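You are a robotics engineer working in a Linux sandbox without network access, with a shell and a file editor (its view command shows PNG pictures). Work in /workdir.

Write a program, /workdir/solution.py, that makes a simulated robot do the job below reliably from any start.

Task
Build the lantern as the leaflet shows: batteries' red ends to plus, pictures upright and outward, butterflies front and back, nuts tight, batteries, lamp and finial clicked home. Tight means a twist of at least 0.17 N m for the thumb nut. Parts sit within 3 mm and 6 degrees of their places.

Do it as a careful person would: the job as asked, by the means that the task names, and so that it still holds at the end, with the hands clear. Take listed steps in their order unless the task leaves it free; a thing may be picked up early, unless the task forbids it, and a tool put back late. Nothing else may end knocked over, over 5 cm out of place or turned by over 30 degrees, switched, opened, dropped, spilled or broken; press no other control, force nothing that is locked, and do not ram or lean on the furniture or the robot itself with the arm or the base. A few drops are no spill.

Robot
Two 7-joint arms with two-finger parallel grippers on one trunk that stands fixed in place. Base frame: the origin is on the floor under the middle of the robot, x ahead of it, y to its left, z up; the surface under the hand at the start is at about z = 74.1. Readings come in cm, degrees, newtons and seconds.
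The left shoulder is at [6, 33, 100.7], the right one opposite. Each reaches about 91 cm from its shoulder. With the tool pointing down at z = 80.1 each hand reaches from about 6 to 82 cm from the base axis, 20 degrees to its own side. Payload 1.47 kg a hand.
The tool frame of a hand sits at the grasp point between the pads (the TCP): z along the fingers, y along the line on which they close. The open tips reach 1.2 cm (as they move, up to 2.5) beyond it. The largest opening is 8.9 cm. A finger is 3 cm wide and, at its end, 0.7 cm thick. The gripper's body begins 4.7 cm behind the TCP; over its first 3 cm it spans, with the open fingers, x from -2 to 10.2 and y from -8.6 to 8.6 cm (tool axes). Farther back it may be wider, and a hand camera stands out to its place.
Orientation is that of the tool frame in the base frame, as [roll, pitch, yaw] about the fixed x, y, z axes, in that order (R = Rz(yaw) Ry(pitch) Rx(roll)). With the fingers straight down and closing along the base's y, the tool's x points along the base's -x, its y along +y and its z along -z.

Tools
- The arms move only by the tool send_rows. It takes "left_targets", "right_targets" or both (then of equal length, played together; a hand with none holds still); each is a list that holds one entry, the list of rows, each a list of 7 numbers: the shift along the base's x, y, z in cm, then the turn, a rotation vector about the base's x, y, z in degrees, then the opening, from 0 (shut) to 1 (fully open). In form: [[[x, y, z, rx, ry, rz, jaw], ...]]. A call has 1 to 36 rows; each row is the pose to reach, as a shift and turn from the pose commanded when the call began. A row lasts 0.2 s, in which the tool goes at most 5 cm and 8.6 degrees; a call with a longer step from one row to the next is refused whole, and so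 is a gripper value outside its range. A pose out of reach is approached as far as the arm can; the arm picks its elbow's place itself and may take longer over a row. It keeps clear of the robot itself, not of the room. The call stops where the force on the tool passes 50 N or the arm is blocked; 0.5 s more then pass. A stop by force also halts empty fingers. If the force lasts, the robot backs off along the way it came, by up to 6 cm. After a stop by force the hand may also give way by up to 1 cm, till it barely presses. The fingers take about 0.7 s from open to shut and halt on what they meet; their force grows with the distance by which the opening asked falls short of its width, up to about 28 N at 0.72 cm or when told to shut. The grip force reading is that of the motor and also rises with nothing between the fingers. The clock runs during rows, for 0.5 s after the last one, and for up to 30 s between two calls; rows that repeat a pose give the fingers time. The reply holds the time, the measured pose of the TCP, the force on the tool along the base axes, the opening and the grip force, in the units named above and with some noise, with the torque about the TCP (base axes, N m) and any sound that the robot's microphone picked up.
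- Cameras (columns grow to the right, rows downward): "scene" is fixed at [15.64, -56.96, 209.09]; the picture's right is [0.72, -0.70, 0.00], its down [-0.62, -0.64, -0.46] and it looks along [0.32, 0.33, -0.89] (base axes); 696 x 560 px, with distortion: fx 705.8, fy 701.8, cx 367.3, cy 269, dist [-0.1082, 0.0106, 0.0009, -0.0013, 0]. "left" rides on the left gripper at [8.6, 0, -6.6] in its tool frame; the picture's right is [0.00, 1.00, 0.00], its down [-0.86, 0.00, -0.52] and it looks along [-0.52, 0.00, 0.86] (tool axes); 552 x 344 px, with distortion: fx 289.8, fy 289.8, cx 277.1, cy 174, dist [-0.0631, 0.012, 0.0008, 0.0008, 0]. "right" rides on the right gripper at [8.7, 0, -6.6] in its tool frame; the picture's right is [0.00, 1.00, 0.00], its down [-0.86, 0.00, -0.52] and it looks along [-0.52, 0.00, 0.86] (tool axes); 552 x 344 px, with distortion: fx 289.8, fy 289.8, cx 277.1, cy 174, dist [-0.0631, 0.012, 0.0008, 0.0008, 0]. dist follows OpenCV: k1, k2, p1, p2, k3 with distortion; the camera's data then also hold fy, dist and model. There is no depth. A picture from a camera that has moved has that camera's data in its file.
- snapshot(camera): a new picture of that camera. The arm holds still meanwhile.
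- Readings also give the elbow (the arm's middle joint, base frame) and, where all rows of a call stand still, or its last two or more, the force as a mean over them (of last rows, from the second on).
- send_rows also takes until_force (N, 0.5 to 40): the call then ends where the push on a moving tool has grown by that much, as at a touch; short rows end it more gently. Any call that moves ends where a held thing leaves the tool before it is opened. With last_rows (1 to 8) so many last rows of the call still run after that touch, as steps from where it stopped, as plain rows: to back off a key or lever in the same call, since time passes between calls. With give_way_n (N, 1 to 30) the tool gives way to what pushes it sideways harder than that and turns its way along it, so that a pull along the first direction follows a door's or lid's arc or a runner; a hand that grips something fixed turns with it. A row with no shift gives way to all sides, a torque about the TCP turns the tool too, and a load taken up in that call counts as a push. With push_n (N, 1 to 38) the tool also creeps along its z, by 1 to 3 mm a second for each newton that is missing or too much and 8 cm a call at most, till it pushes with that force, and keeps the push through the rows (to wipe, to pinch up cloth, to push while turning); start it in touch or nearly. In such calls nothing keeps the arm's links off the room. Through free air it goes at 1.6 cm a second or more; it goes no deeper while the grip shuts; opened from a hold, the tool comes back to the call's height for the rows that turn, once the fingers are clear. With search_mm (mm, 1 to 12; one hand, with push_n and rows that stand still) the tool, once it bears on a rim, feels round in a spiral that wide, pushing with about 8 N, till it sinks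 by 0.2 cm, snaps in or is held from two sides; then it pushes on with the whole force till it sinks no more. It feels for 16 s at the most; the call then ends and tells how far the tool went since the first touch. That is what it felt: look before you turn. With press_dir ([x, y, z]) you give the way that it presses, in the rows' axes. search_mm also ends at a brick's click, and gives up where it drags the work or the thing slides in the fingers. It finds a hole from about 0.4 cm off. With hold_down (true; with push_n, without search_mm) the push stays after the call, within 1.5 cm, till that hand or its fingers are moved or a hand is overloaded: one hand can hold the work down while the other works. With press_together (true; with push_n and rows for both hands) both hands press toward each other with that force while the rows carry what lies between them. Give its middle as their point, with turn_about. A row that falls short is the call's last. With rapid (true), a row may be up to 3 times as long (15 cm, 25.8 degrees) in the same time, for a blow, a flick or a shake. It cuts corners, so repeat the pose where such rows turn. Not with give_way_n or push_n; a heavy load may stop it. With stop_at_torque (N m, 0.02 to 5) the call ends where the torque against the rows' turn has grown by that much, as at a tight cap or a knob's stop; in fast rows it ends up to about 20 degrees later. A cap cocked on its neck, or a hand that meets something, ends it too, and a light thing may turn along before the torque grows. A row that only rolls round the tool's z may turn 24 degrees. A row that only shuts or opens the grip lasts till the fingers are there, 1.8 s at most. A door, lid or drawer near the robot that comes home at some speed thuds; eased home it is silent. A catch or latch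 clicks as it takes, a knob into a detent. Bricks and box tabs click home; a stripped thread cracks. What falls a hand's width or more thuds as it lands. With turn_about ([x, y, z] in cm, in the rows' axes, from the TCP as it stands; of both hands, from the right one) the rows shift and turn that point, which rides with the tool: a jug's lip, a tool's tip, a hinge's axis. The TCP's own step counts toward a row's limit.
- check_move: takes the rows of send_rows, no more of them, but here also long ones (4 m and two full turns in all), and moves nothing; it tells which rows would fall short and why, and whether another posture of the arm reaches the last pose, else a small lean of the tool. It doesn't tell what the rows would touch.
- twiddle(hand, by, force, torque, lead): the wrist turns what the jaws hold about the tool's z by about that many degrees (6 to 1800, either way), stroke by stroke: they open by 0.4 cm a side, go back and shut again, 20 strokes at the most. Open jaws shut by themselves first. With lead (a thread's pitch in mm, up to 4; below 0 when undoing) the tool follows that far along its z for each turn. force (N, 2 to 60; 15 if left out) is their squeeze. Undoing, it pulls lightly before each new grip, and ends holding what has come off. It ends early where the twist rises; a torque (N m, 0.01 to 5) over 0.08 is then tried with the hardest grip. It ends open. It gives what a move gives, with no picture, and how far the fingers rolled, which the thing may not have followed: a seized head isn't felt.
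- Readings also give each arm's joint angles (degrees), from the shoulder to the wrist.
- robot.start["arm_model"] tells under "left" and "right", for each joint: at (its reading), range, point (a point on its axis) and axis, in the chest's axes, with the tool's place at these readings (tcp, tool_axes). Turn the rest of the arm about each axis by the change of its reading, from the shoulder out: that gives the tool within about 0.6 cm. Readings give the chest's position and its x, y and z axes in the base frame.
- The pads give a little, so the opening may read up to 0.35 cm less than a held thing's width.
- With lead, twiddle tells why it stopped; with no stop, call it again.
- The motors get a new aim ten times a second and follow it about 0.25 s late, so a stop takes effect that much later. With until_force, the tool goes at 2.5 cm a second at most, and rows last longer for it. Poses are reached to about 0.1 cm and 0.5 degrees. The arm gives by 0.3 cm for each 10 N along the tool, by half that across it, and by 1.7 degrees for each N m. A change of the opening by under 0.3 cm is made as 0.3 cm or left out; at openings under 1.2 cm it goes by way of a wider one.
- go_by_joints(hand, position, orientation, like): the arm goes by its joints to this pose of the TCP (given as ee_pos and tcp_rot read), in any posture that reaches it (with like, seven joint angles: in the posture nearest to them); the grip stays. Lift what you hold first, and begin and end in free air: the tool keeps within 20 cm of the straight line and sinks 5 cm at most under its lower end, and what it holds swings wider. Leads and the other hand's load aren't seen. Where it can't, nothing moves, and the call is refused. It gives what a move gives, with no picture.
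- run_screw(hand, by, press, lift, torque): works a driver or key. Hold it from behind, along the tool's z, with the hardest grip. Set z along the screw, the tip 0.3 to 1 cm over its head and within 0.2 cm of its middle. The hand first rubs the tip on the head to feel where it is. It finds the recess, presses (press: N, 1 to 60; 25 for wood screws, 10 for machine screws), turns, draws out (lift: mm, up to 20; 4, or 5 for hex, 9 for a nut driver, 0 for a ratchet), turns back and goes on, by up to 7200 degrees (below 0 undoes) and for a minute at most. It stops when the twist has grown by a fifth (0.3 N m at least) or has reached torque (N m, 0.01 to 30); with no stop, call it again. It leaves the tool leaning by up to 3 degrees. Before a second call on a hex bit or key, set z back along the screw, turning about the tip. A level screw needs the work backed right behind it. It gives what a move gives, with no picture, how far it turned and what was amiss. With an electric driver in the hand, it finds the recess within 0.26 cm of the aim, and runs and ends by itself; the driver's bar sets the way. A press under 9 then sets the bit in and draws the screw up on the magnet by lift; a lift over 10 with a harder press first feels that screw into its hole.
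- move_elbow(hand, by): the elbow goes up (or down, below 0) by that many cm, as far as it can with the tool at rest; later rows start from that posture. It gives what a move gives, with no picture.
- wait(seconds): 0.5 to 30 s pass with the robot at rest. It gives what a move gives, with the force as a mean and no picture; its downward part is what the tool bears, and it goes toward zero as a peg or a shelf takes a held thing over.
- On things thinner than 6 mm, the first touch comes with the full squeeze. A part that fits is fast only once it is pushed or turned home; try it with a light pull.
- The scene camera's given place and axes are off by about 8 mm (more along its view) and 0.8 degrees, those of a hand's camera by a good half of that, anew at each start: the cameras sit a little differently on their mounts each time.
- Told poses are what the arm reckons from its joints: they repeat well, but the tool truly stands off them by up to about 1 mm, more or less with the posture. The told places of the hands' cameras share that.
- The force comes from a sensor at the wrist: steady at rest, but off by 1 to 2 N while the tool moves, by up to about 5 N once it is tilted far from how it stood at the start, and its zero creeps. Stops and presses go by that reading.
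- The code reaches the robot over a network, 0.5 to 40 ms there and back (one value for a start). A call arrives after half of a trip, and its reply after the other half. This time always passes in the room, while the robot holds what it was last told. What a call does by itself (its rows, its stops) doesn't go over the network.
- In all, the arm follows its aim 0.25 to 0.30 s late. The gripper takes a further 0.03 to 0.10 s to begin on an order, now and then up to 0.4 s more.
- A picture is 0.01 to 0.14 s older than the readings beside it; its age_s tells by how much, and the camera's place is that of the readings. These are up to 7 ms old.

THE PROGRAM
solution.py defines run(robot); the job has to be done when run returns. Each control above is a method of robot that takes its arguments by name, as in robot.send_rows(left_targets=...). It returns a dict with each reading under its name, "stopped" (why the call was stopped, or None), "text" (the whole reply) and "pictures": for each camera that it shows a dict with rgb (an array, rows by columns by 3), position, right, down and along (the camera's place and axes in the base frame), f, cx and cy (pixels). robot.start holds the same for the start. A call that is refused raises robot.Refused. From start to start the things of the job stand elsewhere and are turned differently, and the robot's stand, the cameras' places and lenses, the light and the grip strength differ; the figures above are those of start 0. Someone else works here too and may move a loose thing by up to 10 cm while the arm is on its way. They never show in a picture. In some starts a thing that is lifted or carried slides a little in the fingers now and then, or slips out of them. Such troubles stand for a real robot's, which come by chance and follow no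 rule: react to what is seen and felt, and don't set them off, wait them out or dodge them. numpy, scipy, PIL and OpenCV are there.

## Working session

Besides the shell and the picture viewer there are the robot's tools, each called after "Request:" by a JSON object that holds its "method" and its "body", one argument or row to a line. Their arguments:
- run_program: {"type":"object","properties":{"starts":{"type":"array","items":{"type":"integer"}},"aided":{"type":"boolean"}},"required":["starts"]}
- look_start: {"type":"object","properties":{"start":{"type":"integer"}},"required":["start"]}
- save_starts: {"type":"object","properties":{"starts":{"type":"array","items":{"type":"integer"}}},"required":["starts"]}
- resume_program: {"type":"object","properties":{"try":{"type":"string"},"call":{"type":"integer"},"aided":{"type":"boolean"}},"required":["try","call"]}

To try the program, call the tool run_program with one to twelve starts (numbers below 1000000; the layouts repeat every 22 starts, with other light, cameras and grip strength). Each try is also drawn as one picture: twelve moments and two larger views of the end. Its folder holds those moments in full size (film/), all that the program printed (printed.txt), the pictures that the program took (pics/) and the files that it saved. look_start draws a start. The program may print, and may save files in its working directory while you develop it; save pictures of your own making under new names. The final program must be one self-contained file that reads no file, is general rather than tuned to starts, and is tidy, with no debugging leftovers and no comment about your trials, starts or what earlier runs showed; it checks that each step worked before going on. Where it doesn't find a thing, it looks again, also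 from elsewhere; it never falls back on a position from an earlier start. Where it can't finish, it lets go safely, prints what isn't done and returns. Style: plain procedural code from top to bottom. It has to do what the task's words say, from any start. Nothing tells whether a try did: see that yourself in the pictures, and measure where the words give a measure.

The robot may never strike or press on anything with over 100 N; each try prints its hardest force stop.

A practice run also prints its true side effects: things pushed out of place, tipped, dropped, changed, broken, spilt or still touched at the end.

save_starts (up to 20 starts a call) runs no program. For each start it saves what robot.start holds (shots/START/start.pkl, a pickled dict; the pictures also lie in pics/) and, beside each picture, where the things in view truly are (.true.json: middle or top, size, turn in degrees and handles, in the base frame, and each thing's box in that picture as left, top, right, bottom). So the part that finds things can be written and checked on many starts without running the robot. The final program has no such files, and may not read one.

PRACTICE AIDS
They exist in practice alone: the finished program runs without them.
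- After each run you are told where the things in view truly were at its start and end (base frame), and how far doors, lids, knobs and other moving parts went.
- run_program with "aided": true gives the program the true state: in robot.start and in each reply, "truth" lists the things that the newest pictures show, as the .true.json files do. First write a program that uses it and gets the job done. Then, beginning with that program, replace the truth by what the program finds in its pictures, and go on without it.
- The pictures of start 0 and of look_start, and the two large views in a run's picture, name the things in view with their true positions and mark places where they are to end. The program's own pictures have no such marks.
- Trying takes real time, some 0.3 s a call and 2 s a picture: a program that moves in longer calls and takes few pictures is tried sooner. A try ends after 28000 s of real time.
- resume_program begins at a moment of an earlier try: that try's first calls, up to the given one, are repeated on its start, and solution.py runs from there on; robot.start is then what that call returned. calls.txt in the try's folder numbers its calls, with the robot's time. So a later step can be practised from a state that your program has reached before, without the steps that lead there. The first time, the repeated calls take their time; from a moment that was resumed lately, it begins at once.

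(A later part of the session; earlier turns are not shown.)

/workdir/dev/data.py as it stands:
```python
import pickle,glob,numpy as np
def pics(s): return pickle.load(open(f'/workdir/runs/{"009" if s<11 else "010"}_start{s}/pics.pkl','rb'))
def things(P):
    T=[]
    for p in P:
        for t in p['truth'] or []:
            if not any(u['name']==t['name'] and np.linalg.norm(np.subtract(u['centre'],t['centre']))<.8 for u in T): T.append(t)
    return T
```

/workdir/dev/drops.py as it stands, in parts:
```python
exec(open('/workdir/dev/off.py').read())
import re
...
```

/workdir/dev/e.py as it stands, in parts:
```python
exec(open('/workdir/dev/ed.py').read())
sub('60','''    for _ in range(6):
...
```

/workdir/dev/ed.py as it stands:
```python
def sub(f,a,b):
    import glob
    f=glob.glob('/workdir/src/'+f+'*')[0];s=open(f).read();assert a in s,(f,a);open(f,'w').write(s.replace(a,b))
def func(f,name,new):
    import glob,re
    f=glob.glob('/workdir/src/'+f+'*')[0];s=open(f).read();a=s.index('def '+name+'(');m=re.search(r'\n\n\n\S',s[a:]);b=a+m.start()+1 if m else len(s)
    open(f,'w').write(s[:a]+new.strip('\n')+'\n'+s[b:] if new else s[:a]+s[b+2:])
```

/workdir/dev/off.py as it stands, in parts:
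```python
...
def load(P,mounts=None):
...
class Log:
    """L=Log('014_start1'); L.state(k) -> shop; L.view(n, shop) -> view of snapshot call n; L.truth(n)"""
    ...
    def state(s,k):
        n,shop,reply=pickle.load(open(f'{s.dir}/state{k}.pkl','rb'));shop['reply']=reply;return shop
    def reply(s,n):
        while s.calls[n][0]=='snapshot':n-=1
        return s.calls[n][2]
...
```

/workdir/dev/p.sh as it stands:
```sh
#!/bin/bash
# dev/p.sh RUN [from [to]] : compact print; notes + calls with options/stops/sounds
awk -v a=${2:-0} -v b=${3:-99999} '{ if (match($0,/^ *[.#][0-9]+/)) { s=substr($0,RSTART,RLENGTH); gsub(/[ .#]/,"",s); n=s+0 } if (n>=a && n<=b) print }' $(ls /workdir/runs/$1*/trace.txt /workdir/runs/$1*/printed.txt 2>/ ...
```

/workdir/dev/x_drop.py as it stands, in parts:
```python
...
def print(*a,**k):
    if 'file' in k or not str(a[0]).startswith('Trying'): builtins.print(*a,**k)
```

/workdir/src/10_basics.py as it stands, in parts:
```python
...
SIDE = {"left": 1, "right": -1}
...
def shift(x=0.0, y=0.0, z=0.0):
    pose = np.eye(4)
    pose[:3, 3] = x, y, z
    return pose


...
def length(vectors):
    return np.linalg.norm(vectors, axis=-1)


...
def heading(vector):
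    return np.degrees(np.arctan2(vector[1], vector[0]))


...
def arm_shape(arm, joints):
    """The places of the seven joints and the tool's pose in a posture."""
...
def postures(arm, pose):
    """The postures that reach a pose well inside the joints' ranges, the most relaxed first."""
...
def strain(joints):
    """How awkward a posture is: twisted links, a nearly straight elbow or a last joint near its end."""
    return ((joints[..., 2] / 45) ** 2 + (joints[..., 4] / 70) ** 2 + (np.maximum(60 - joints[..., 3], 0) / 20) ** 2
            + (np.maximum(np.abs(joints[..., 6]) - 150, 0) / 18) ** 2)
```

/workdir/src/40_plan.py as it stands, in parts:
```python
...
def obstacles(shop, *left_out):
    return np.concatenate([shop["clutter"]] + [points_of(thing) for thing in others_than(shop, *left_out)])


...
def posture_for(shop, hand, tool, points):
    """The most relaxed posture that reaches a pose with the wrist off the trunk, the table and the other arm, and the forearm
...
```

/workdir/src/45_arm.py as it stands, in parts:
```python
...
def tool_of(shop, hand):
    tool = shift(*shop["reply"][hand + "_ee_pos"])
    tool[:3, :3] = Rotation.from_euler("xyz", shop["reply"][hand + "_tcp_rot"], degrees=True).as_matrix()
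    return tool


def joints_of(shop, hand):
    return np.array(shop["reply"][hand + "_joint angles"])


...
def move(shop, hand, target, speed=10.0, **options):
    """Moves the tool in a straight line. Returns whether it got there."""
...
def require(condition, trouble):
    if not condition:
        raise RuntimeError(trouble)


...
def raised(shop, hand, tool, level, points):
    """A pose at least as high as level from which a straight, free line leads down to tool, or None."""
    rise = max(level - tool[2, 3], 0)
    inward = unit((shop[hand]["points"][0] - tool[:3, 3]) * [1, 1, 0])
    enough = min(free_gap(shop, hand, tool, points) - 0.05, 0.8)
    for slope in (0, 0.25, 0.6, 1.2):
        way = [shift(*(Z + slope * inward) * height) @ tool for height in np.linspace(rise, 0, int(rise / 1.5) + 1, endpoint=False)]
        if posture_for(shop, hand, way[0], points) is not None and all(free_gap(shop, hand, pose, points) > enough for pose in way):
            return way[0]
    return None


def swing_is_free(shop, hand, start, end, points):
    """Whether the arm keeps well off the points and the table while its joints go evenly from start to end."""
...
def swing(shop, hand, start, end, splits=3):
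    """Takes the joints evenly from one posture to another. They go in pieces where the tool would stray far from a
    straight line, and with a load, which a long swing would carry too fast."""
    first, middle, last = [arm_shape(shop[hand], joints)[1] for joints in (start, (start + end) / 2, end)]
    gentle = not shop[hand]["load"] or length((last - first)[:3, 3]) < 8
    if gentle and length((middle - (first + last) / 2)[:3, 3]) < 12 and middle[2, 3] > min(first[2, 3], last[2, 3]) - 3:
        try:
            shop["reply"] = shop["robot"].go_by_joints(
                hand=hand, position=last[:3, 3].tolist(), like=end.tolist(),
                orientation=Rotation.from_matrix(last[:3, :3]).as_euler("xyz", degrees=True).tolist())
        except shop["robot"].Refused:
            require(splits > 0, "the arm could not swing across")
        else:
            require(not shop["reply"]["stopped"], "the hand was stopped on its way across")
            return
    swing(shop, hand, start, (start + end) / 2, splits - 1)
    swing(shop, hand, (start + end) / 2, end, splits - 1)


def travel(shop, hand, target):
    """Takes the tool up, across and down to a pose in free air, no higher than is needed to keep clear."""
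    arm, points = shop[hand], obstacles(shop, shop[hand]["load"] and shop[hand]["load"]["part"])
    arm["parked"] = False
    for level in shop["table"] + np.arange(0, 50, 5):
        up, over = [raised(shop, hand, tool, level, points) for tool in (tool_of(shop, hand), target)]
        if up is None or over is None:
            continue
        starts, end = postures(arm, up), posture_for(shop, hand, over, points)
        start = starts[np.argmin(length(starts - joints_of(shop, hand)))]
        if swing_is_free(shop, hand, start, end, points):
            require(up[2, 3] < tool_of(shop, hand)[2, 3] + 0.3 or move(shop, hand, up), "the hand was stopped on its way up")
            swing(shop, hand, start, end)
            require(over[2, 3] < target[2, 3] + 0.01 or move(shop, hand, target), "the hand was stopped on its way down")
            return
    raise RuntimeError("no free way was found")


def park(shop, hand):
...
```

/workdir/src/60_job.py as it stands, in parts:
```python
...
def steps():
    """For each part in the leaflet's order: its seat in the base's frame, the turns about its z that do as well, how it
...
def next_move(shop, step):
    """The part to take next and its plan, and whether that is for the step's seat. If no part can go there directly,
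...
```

```bash
cd /workdir
PAT=. W=150 dev/p.sh 023_start47 455 512 | grep -v "lantern 0" | head -60; PAT='force on the tool passed|hardest' W=200 dev/p.sh 023_start53 | head -2
```

```text
   .455 send l {'until_force': 5} [44.61 -9.02 87.04] F [0.4 0.2 0.2] T [-0.04 0.03 0.02] o 2.2 STOP
#455 t756 touch post 0.06
#455 t756 in post 0.06
   .456 send l  [44.61 -9.01 87.04] F [0.1 0.1 -0.2] T [-0.04 0.02 0.02] o 2.74
   .457 send l  [44.58 -8.99 93.01] F [0.2 -0.1 -0.3] T [-0.02 0.03 0.01] o 2.74
#458 t758 seated post 0.79 [0.03 0.06 0.04 -0.18 -0.14 0.24]
#458 t758 === STEP 7.0 post cpu 100.85
#458 t758 take post left 1.45 tilt 0.07 0 2.2 [58.95 28.91 74.43]
   .459 go_b l  [58.93 28.94 90.77] F [0.5 0.1 -0.3] T [-0.03 0.08 0.01] o 2.74
   .460 send l  [58.94 28.92 90.74] F [0.5 0.2 -0.2] T [-0.05 0.08 0] o 3.84
   .462 send l  [59.0 28.89 87.62] F [0.5 0 -0.1] T [-0.03 0.08 0.01] o 3.84
#463 t767 near post 0.78 0.87 [0.03 0.02 0 0 0 0.32]
   .464 send l {'until_force': 6} [58.98 28.89 83.72] F [0.3 0 -0.4] T [-0.03 0.05 0.01] o 3.84
   .465 send l  [58.98 28.89 83.72] F [0.4 0 -0.5] T [-0.05 0.04 0.02] o 2.2
   .466 send l  [58.98 28.83 86.7] F [0.3 0 -0.7] T [-0.03 0.07 0.01] o 2.2
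   .467 send l  [58.94 28.84 99.32] F [0.4 0 -0.6] T [-0.03 0.07 0.01] o 2.2
   .468 go_b l  [58.17 24.78 99.31] F [0.2 0 -0.2] T [-0.04 0.04 0.02] o 2.2
   .469 go_b l  [57.09 20.71 99.29] F [0.3 0 -0.6] T [-0.02 0.05 0.01] o 2.2
   .470 go_b l  [55.61 16.84 99.27] F [0.2 0 -0.9] T [-0.03 0.05 0.01] o 2.2
   .471 go_b l  [53.94 13.11 99.31] F [0.3 0 -0.5] T [-0.04 0.07 0.01] o 2.2
   .472 go_b l  [51.98 9.62 99.31] F [0.6 -0.1 -0.8] T [-0.01 0.1 0.02] o 2.2
   .473 go_b l  [49.68 6.23 99.27] F [0.3 0.1 -0.5] T [-0.03 0.05 0.01] o 2.2
   .474 go_b l  [44.49 0.16 99.33] F [0.3 0.2 -0.5] T [-0.05 0.06 0.01] o 2.2
   .475 send l  [44.63 0.2 98.58] F [0.3 0.2 -0.7] T [-0.05 0.07 0.02] o 2.2
#476 t782 load post 0.92 [-0.03 0 -0.01 0.09 0.36 -0.35]
   .477 send l  [44.63 0.2 98.61] F [0.2 0.2 -0.7] T [-0.05 0.05 0.02] o 2.2
   .478 send l {'until_force': 6} [44.59 0.2 85.74] F [0.1 0.2 -0.5] T [-0.05 0.03 0.02] o 2.2
   .479 send l {'until_force': 5} [44.61 0.18 85.13] F [0.3 0.2 -0.1] T [-0.05 0.03 0.01] o 2.2 STOP
#479 t792 touch post -0.01
#479 t792 in post -0.01
   .480 send l  [44.61 0.17 85.12] F [0.3 0.2 -0.3] T [-0.05 0.04 0.01] o 2.74
   .481 send l  [44.55 0.17 91.17] F [0.2 0.3 -0.5] T [-0.06 0.03 0.01] o 2.74
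#482 t794 seated post 0.89 [0.01 -0.03 0.08 0.08 -0.16 0.14]
#482 t794 === STEP 8.0 butterfly cpu 101.41
#482 t794 take butterfly left 6.12 tilt 0.84 0 7.8 [72.23 12.35 74.95]
   .483 send l  [44.57 0.18 94.29] F [0.1 0.4 -0.6] T [-0.08 0.04 0.02] o 2.74
   .484 go_b l  [70.6 12.98 94.37] F [0.3 0.1 -0.3] T [-0.05 0.06 0.01] o 2.74
   .485 send l  [72.32 12.3 91.07] F [0.2 -0.1 -0.2] T [0 0.04 0.01] o 2.74
   .486 send l  [72.31 12.31 91.04] F [0.5 0.3 -0.3] T [-0.07 0.07 0.03] o 8.89
   .488 send l  [72.04 12.28 86.84] F [-0.1 -0.1 -0.1] T [-0.01 -0.02 0] o 8.89
#489 t801 near butterfly 0.7 0.61 [0 0.03 -0.03 0 0 -0.07]
   .490 send l {'until_force': 6} [72.07 12.3 84.06] F [0.1 0.1 -0.1] T [-0.03 0.03 0.01] o 8.89
   .491 send l  [72.07 12.3 84.09] F [0.1 0.1 -0.3] T [-0.05 0.03 0.01] o 7.83
   .492 send l  [72.05 12.35 86.98] F [0.2 0.2 -0.7] T [-0.05 0.04 0] o 7.83
   .493 send l  [69.11 13.27 99.36] F [0 0.1 -1.1] T [-0.04 -0.01 0] o 7.83
   .494 go_b l  [68.18 14.95 102.98] F [0.1 0.3 -0.9] T [-0.06 0.02 -0.01] o 7.83
   .495 go_b l  [67.0 16.43 106.57] F [0.2 0.4 -0.5] T [-0.08 0.04 0] o 7.83
   .496 go_b l  [65.61 17.79 110.32] F [0.1 0 -0.6] T [-0.03 0.02 -0.01] o 7.83
   .497 go_b l  [63.87 19.04 113.84] F [0.3 -0.2 -0.6] T [0 0.06 -0.02] o 7.83
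   .498 go_b l  [61.86 20.1 117.25] F [0.1 -0.2 -0.5] T [0.02 0.02 -0.02] o 7.83
   .499 go_b l  [59.66 20.84 120.43] F [0 -0.3 -0.8] T [0 -0.01 -0.02] o 7.83
   .500 go_b l  [54.65 21.89 126.42] F [0.4 -0.8 -0.3] T [0.11 0.05 -0.02] o 7.83
   .501 go_b l  [49.17 21.69 131.38] F [0.4 -0.5 -0.8] T [0.05 0.03 -0.04] o 7.83
   .502 go_b l  [43.26 20.37 135.1] F [0.1 -0.4 -0.7] T [0.03 0.01 -0.04] o 7.83
   .503 go_b l  [37.79 17.83 137.18] F [0.4 -0.7 -0.8] T [0.06 0.04 -0.05] o 7.83
   .504 go_b l  [32.9 14.38 137.88] F [0 -0.6 -0.6] T [0.05 -0.02 -0.02] o 7.83
   .505 go_b l  [28.94 10.23 136.95] F [-0.1 -0.6 -0.9] T [0.04 -0.04 -0.01] o 7.83
   .506 go_b l  [26.25 5.74 134.49] F [-0.2 -0.6 -0.8] T [0.05 -0.05 0.01] o 7.83
   .507 go_b l  [25.01 1.44 130.66] F [-0.1 -0.4 -0.6] T [0.03 -0.01 -0.03] o 7.83
   .508 go_b l  [25.26 -2.28 125.68] F [0.1 -0.4 -0.7] T [0.03 -0.01 -0.01] o 7.83
   .182 send l {'push_n': 12, 'press_dir': [0, 0, -1]} [44.14 27.95 78.59] F [-0.2 -0.2 0] T [-0.01 0.07 0] o 1.41 stops so far: 1, the hardest at 50 N stopped in row 5 (left hand): the force on the t
   .183 send l {'push_n': 22, 'press_dir': [0, 0, -1]} [44.25 27.95 77.83] F [-7.2 2.0 18.5] T [-0.13 0.35 0.09] o 1.41 heard: snap stops so far: 1, the hardest at 50 N
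```

```bash
cd /workdir && grep -A3 "^   .510" runs/023_start47/trace.txt | cut -c1-260; grep -h REFUSED runs/02[23]*/trace.txt | sed 's/^#[0-9]* t[0-9]* //; s/[0-9.]\+/N/g' | cut -c1-200 | sort | uniq -c; cat > /tmp/b.py <<'P'
exec(open('/workdir/dev/off.py').read())
L=Log('023_start47')
for n in (482,484,493,504,510): print(n,L.reply(n)['left_joint angles'])
import collections
C=collections.Counter()
for d in glob.glob('runs/02[23]*'):
    L=Log(os.path.basename(d))
    for n,(nm,kw,r) in L.calls.items():
        if nm=='go_by_joints':
            h=kw['hand'];a,b=L.reply(n-1)[h+'_joint angles'],r[h+'_joint angles'];C['all']+=1
            if a[5]*b[5]<0: C['j6 flip']+=1;print(d[-11:],n,np.round(a),np.round(b),r[h+'_ee_pos']) if C['j6 flip']<8 else 0
print(C)
P
python /tmp/b.py; sed -n 78,150p src/10_basics.py
```

```text
      6 REFUSED go_by_joints it found no way there; nothing moved
482 [50.8, 10.4, -10.9, 113.7, 2.1, 56.2, -50.7]
484 [17.6, 48.6, -1.1, 49.1, 1.1, 83.2, 26.9]
493 [19.0, 38.9, -1.8, 58.2, -0.4, 80.3, 27.2]
504 [-29.1, -32.5, 17.3, 82.3, 45.7, 109.6, 14.5]
def read_arm(start, hand):
    model = start["arm_model"][hand]
    chest = np.array(start["chest position"], float)
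    tool = shift(*(chest + model["tcp"]))
    tool[:3, :3] = Rotation.from_euler("xyz", start[hand + "_tcp_rot"], degrees=True).as_matrix()
    return {"at": np.array(model["at"]), "range": np.array(model["range"]), "points": chest + model["point"],
            "axes": unit(np.array(model["axis"])), "tool": tool}


def arm_shape(arm, joints):
    """The places of the seven joints and the tool's pose in a posture."""
    link = np.eye(4)
    places = []
    for point, axis, angle in zip(arm["points"], arm["axes"], joints - arm["at"]):
        places.append(apply(link, point))
        link = link @ shift(*point) @ turn(axis, angle) @ shift(*-point)
    return np.array(places), link @ arm["tool"]


def angles_for_dot(fixed, axis, turned, value):
    """Both turns about axis after which turned has the given dot product with fixed (nan where there is none)."""
    along = (fixed @ axis) * (turned @ axis)
    cosine, sine = turned @ fixed - along, turned @ np.cross(fixed, axis)
    with np.errstate(invalid="ignore"):
        spread = np.arccos((value - along) / np.hypot(cosine, sine))
    return np.degrees([np.arctan2(sine, cosine) + spread, np.arctan2(sine, cosine) - spread])


def angle_about(axis, start, end):
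    cosine = np.sum(start * end, -1) - (start @ axis) * (end @ axis)
    return np.degrees(np.arctan2(np.cross(start, end) @ axis, cosine))


def within_reach(arm, pose):
    """Whether the outstretched arm would be long enough for a pose."""
    places = arm["points"][[0, 3, 4, 6]]
    return length(apply(pose @ inverse(arm["tool"]), places[3]) - places[0]) < length(np.diff(places, axis=0)).sum()


def postures(arm, pose):
    """The postures that reach a pose well inside the joints' ranges, the most relaxed first."""
    axes, at = arm["axes"], arm["at"]
    shoulder, elbow, wrist, flange = arm["points"][[0, 3, 4, 6]]
    last = pose @ inverse(arm["tool"])
    q7 = np.arange(-168.0, 169.0, 3.0) - at[6]
    link6 = last[:3, :3] @ spins(axes[6], -q7)
    back = shoulder - apply(last, flange) - link6 @ (wrist - flange)
    upper, fore = shoulder - elbow, wrist - elbow
    bends = angles_for_dot(upper, axes[3], fore, (upper @ upper + fore @ fore - length(back) ** 2) / 2)
    q4 = np.max(wrapped(bends + at[3] - 20) + 20, axis=0) - at[3]
    if not np.any(q4 + at[3] > 40):
        return np.zeros((0, 7))
    back6 = np.einsum("nij,ni->nj", link6, back)
    back4 = spins(axes[3], -q4) @ upper - fore
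    found = []
    for q6 in angles_for_dot(axes[4], axes[5], back6, back4 @ axes[4]):
        q5 = angle_about(axes[4], np.einsum("nij,nj->ni", spins(axes[5], q6), back6), back4)
        link3 = link6 @ spins(axes[5], -q6) @ spins(axes[4], -q5) @ spins(axes[3], -q4)
        for q2 in angles_for_dot(axes[0], axes[1], axes[2], link3 @ axes[2] @ axes[0]):
            q1 = angle_about(axes[0], spins(axes[1], q2) @ axes[2], link3 @ axes[2])
            q3 = angle_about(axes[2], axes[0] @ link3, axes[0] @ spins(axes[1], q2))
            found.append(wrapped(np.stack([q1, q2, q3, q4, q5, q6, q7], 1) + at))
    found = np.concatenate(found)
    inside = np.all((found > arm["range"][:, 0] + 6) & (found < arm["range"][:, 1] - 6), axis=1)
    found = found[inside & (found[:, 3] > 40) & (found[:, 3] < 160) & np.all(np.abs(found[:, [0, 2, 4]]) < 105, axis=1)]
    return found[np.argsort(strain(found))]


def strain(joints):
    """How awkward a posture is: twisted links, a nearly straight elbow or a last joint near its end."""
    return ((joints[..., 2] / 45) ** 2 + (joints[..., 4] / 70) ** 2 + (np.maximum(60 - joints[..., 3], 0) / 20) ** 2
            + (np.maximum(np.abs(joints[..., 6]) - 150, 0) / 18) ** 2)
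Traceback (most recent call last):
  File "/tmp/b.py", line 3, in <module>
    for n in (482,484,493,504,510): print(n,L.reply(n)['left_joint angles'])
                                            ~~~~~~~^^^
  File "<string>", line 40, in reply
KeyError: 510
```

```bash
cd /workdir && grep -A12 "^   .508" runs/023_start47/trace.txt | cut -c1-160; sed -i 's/for n in (482,484,493,504,510)/for n in (508,509)/' /tmp/b.py; cat >> /tmp/b.py <<'P'
log=pickle.load(open('runs/023_start47/log.pkl','rb'))[1]
for nm,kw,r in log:
    if isinstance(r,str): print(np.round(kw['like']),np.round(kw['position']))
L=Log('023_start47');shop=L.state(8);note=lambda *a:0
part,plan,_=next_move(shop,steps()[8]);pts=obstacles(shop,part);print(plan['hand'],shop['left']['range'].tolist())
for h in (4,13):
    T=shift(z=h)@plan['goal']@plan['grip'];j=posture_for(shop,'left',T,pts);print(T[:3,3],heading(-T[:3,0]),j,strain(j),arm_shape(shop['left'],j)[0][3]);print(postures(shop['left'],T)[:40:6])
J=np.array([r[kw['hand']+'_joint angles']+[SIDE[kw['hand']],r[kw['hand']+'_ee_pos'][2]] for d in glob.glob('runs/022*') for nm,kw,r in Log(os.path.basename(d)).calls.values() if nm=='go_by_joints'])
for s in (1,-1): print(np.percentile(J[J[:,7]==s],[0,1,5,50,95,99,100],axis=0))
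P
python /tmp/b.py
```

```text
   .508 go_b l  [25.26 -2.28 125.68] F [0.1 -0.4 -0.7] T [0.03 -0.01 -0.01] o 7.83
   .509 go_b l  [26.73 -5.05 119.69] F [0.0 -0.4 -0.4] T [0.04 -0.01 -0.01] o 7.83
#509 t826 REFUSED go_by_joints it found no way there; nothing moved
#509 t826 TROUBLE the arm could not swing across
#509 t826 TROUBLE no free way was found
#509 t826 TROUBLE no free way was found
#509 t826 TROUBLE no free way was found
#509 t826 TROUBLE no free way was found
#509 t826 TROUBLE no free way was found
#509 t826 TROUBLE no free way was found
#509 t826 TROUBLE no free way was found
#509 t826 TROUBLE no free way was found
#509 t826 TROUBLE no free way was found
508 [-26.3, -50.0, 39.4, 96.6, 45.2, 100.4, 21.1]
509 [-27.0, -48.8, 48.6, 100.5, 43.4, 94.7, 22.9]
023_start51 573 [-14.  -2.   3. 137. -30.  16. -60.] [-14.  30.   6. 143. -59. -49.  11.] [53.32, 19.18, 82.81]
023_start51 584 [  1.  11.   0. 109. -70.  -8.  75.] [  8.  17.  -1.  97. -36.  25.  72.] [75.82, 26.2, 107.44]
022_start57 342 [ -10.  -34.   -2.  132.   -2.   82. -132.] [ 67.  51. -49. 103.  14.  -6.  32.] [73.33, 4.85, 89.44]
022_start60 486 [ 62.   8.  -2. 109.   1.  61. -75.] [ -8.  20.   4. 123.   2. -13.  -3.] [71.1, -38.01, 92.98]
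022_start60 496 [-11.  32.   6. 115.  -3. -16.  -3.] [19. 38.  6. 84.  5. 49. 12.] [65.98, -4.37, 85.58]
Counter({'all': 5101, 'j6 flip': 5})
[-71. -87.  34.  99.  83. 134.   3.] [ 29.  -6. 113.]
left [[-175.0, 175.0], [-116.0, 118.0], [-175.0, 175.0], [-3.0, 181.0], [-175.0, 175.0], [-95.0, 178.0], [-175.0, 175.0]]
[35.35 -4.39 89.15] 179.8503992373905 [ 58.6    6.21  -6.89 122.63   0.95  51.17  51.  ] 0.0236585456181507 [ 10.88  26.19 129.24]
[[ 58.6    6.21  -6.89 122.63   0.95  51.17  51.  ]
 [ -9.41  13.5   63.8  122.24 -15.27  52.68  63.  ]
 [-23.38  35.55  84.43 120.06 -40.59  62.82  81.  ]
 [-23.9   45.75  89.06 118.95 -49.84  69.61  87.  ]
 [-54.19 -28.98  99.11 120.8   33.91  59.04  27.  ]]
[35.35 -4.39 98.15] 179.8503992373905 [ -81.   -104.06   42.69  106.34   92.86  138.78    0.  ] 2.6597834352939103 [ 4.91  3.43 97.31]
[[ -81.   -104.06   42.69  106.34   92.86  138.78    0.  ]
 [ -53.78  -57.65   75.28  109.31   54.84   91.43   12.  ]
 [ -46.49  -31.34   84.53  112.07   32.59   74.     27.  ]
 [ -32.78   13.51   90.13  113.49  -14.69   67.19   63.  ]
 [ -46.19   -4.41   96.29  113.83    4.8    65.72   48.  ]
 [ -23.48   54.67  103.48  109.6   -52.53   89.13   90.  ]]
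[[ -96.6   -83.7   -63.9    40.9   -35.2    -5.9  -168.5     1.     81.07]
 [ -11.98  -44.9   -26.06   45.35  -12.5    40.6  -162.2     1.     83.83]
 [  -9.9   -33.8   -13.28   56.05   -7.1    52.09 -159.36    1.     89.59]
 [  25.45    4.35   -0.1   112.2    -1.     71.4   -60.1     1.     98.94]
 [  54.7    49.45   14.46  145.3     6.55   86.5   129.51    1.    106.01]
 [  68.46   56.41   29.28  153.7    23.19   93.78  148.03    1.    106.06]
 [  75.     60.8    79.4   159.8    74.7   128.6   167.6     1.    113.87]]
[[ -29.2   -39.3   -27.8    42.6   -55.7   -13.   -162.5    -1.     79.91]
 [ -14.47  -33.8   -15.67   47.85  -15.52   37.13 -162.06   -1.     82.72]
 [  -9.9   -33.6   -12.7    61.09   -6.1    44.99 -159.1    -1.     83.84]
 [  29.9    11.7     0.2   108.3    -0.6    68.6   -44.7    -1.     96.19]
 [  60.61   46.03    9.81  135.21    5.4    86.4   137.52   -1.    106.03]
 [  67.63   56.23   20.76  143.52   10.1    89.26  151.18   -1.    106.24]
 [  76.     63.2    51.4   156.6    33.3   113.5   158.7    -1.    107.78]]
```

```bash
cd /workdir && python - <<'P'
exec(open('dev/ed.py').read())
sub('10','np.arange(-168.0, 169.0, 3.0)','np.arange(-168.0, 169.0)')
sub('10','''    found = found[inside & (found[:, 3] > 40) & (found[:, 3] < 160) & np.all(np.abs(found[:, [0, 2, 4]]) < 105, axis=1)]''',
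'''    found = found[inside & np.all(np.abs(found[:, :5] - [0, 0, 0, 100, 0]) < [105, 75, 105, 60, 105], axis=1)]''')
sub('40','[:12:2]','[:36:6]')
sub('45','''    rise = max(level - tool[2, 3], 0)
    inward''','''    rise = level - tool[2, 3]
    if rise < 0.3:
        return tool
    inward''')
func('45','travel','''
def travel(shop, hand, target):
    """Takes the tool up, across and down to a pose in free air, no higher than is needed to keep clear."""
    arm, tool, points = shop[hand], tool_of(shop, hand), obstacles(shop, shop[hand]["load"] and shop[hand]["load"]["part"])
    arm["parked"] = False
    for level in shop["table"] + np.arange(0, 50, 5):
        up, over = raised(shop, hand, tool, level, points), raised(shop, hand, target, level, points)
        if up is None or over is None:
            continue
        starts, end = [joints_of(shop, hand)] if up is tool else postures(arm, up), posture_for(shop, hand, over, points)
        start = starts[np.argmin(length(starts - joints_of(shop, hand)))]
        if end is not None and swing_is_free(shop, hand, start, end, points):
            require(up is tool or move(shop, hand, up), "the hand was stopped on its way up")
            swing(shop, hand, start, end)
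            require(over is target or move(shop, hand, target), "the hand was stopped on its way down")
            return
    raise RuntimeError("no free way was found")
''')
P
export PAT='DROP|candid|confirm|truth|gone|TROUBLE|take|left the|FAILED' W=140
dev/p.sh 023_start46 879 1067 | head -16; echo; dev/p.sh 023_start49 1296 1417 | head -8; echo; dev/p.sh 023_start45 356 460 | head; PAT='touch|in post|load' dev/p.sh 023_start45 400 480 | head -8; echo;  dev/p.sh 023_start44 318 480 | grep -v candid | head -30
```

```text
#879 t1300 DROP finial [40.93 -11.69 80.42] height 2.99
#879 t1300 TROUBLE the finial slipped out
#895 t1335 candidate finial 1.0 [34.22 -5.47 75.05] 77.7 0.41
#906 t1356 confirm finial [34.18 -5.15 74.68] 72.58 0.32
#906 t1356   truth
#932 t1380 candidate finial 1.0 [34.15 -5.55 75.08] 80.15 0.39
#943 t1408 confirm finial [34.22 -5.05 74.58] 70.51 0.34
#943 t1408   truth
#969 t1434 candidate finial 1.0 [34.12 -5.49 75.02] 81.57 0.37
#980 t1461 confirm finial [34.1 -5.5 75.15] 79.13 0.35
#980 t1461   truth
#1006 t1486 candidate finial 1.0 [34.13 -5.46 75.07] 79.32 0.42
#1017 t1513 confirm finial [34.3 -5.07 74.43] 69.78 0.35
#1017 t1513   truth
#1043 t1536 candidate finial 0 [34.13 -5.5 75.26] 83.94 0.4
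#1054 t1560 confirm finial [34.13 -5.16 74.74] 75.59 0.33

#1296 t2360 DROP finial [41.95 17.93 80.5] height 2.99
#1296 t2360 TROUBLE the finial slipped out
#1416 t2537 FAILED finial the finial was not found

#356 t594 DROP post [44.61 2.81 98.69] height 14.96
#356 t594 TROUBLE the hand was stopped over the seat
#371 t624 candidate post 1.0 [47.24 20.49 76.56] 2.85 0.37
#377 t646 confirm post [47.99 21.78 77.12] 4.93 0.09
#377 t646   truth [48.7 23.6 79.1 0]
#405 t675 candidate post 1.0 [31.15 -26.05 86.01] 2.83 0.49
#411 t709 confirm post [31.65 -25.44 85.54] 3.77 -0.01
#411 t709   truth [44.5 2.9 80.9 0]
#411 t709 candidate post 1.0 [28.69 -15.65 74.76] 88.78 0.34
#413 t713 TROUBLE no free way was found
#436 t758 load post 0.78 [-0.05 -0.03 0.11 0.44 0.29 -0.12]
#438 t761 touch post 9.59
   .441 send l {'push_n': 8, 'press_dir': [0, 0, -1], 'search_mm': 3} [44.56 2.74 94.7] F [-1.0 4.6 8.8] T [0.15 0.23 0] o 2.19 the left too
#442 t784 in post 9.57
#444 t786 load post 0.77 [0.01 0.02 0.02 -0.46 1.29 0.32]
#446 t790 touch post 9.59
   .449 send l {'push_n': 8, 'press_dir': [0, 0, -1], 'search_mm': 3} [44.59 2.88 94.67] F [-1.7 3.5 9.1] T [0.05 0.44 -0.01] o 2.19 the lef
#450 t812 in post 9.57

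#318 t538 DROP shade [60.79 -4.44 93.62] height 13.99
#318 t538 TROUBLE the hand was stopped on its way up
#339 t589 confirm shade [61.43 -19.54 75.82] 89.81 0.7
#339 t589   truth [59.1 -18.2 75.8 90.0]
#339 t589 take shade right 11.92 tilt 0.2 0 3.2 [61.43 -19.54 75.82]
#365 t630 take shade right 10.58 tilt 45.0 45.0 3.2 [28.0 -0.6 75.76]
#370 t639 TROUBLE the shade has moved
#393 t693 confirm shade [29.52 -0.6 75.79] 89.44 0.68
#393 t693   truth [29.5 2.0 75.8 90.0]
#393 t693 take shade right 14.47 tilt 44.44 45.0 3.2 [29.52 -0.6 75.79]
#412 t728 take shade left 1.85 tilt 0 0.0 3.2 [36.0 14.0 74.16]
#445 t770 TROUBLE the shade does not sit in its place
#463 t809 confirm shade [39.99 -11.44 77.79] 0.57 0.76
#463 t809   truth [39.9 -11.4 80.3 180.0]
#463 t809 take shade left 2.24 tilt 0.57 0 3.2 [39.99 -11.44 77.79]
```

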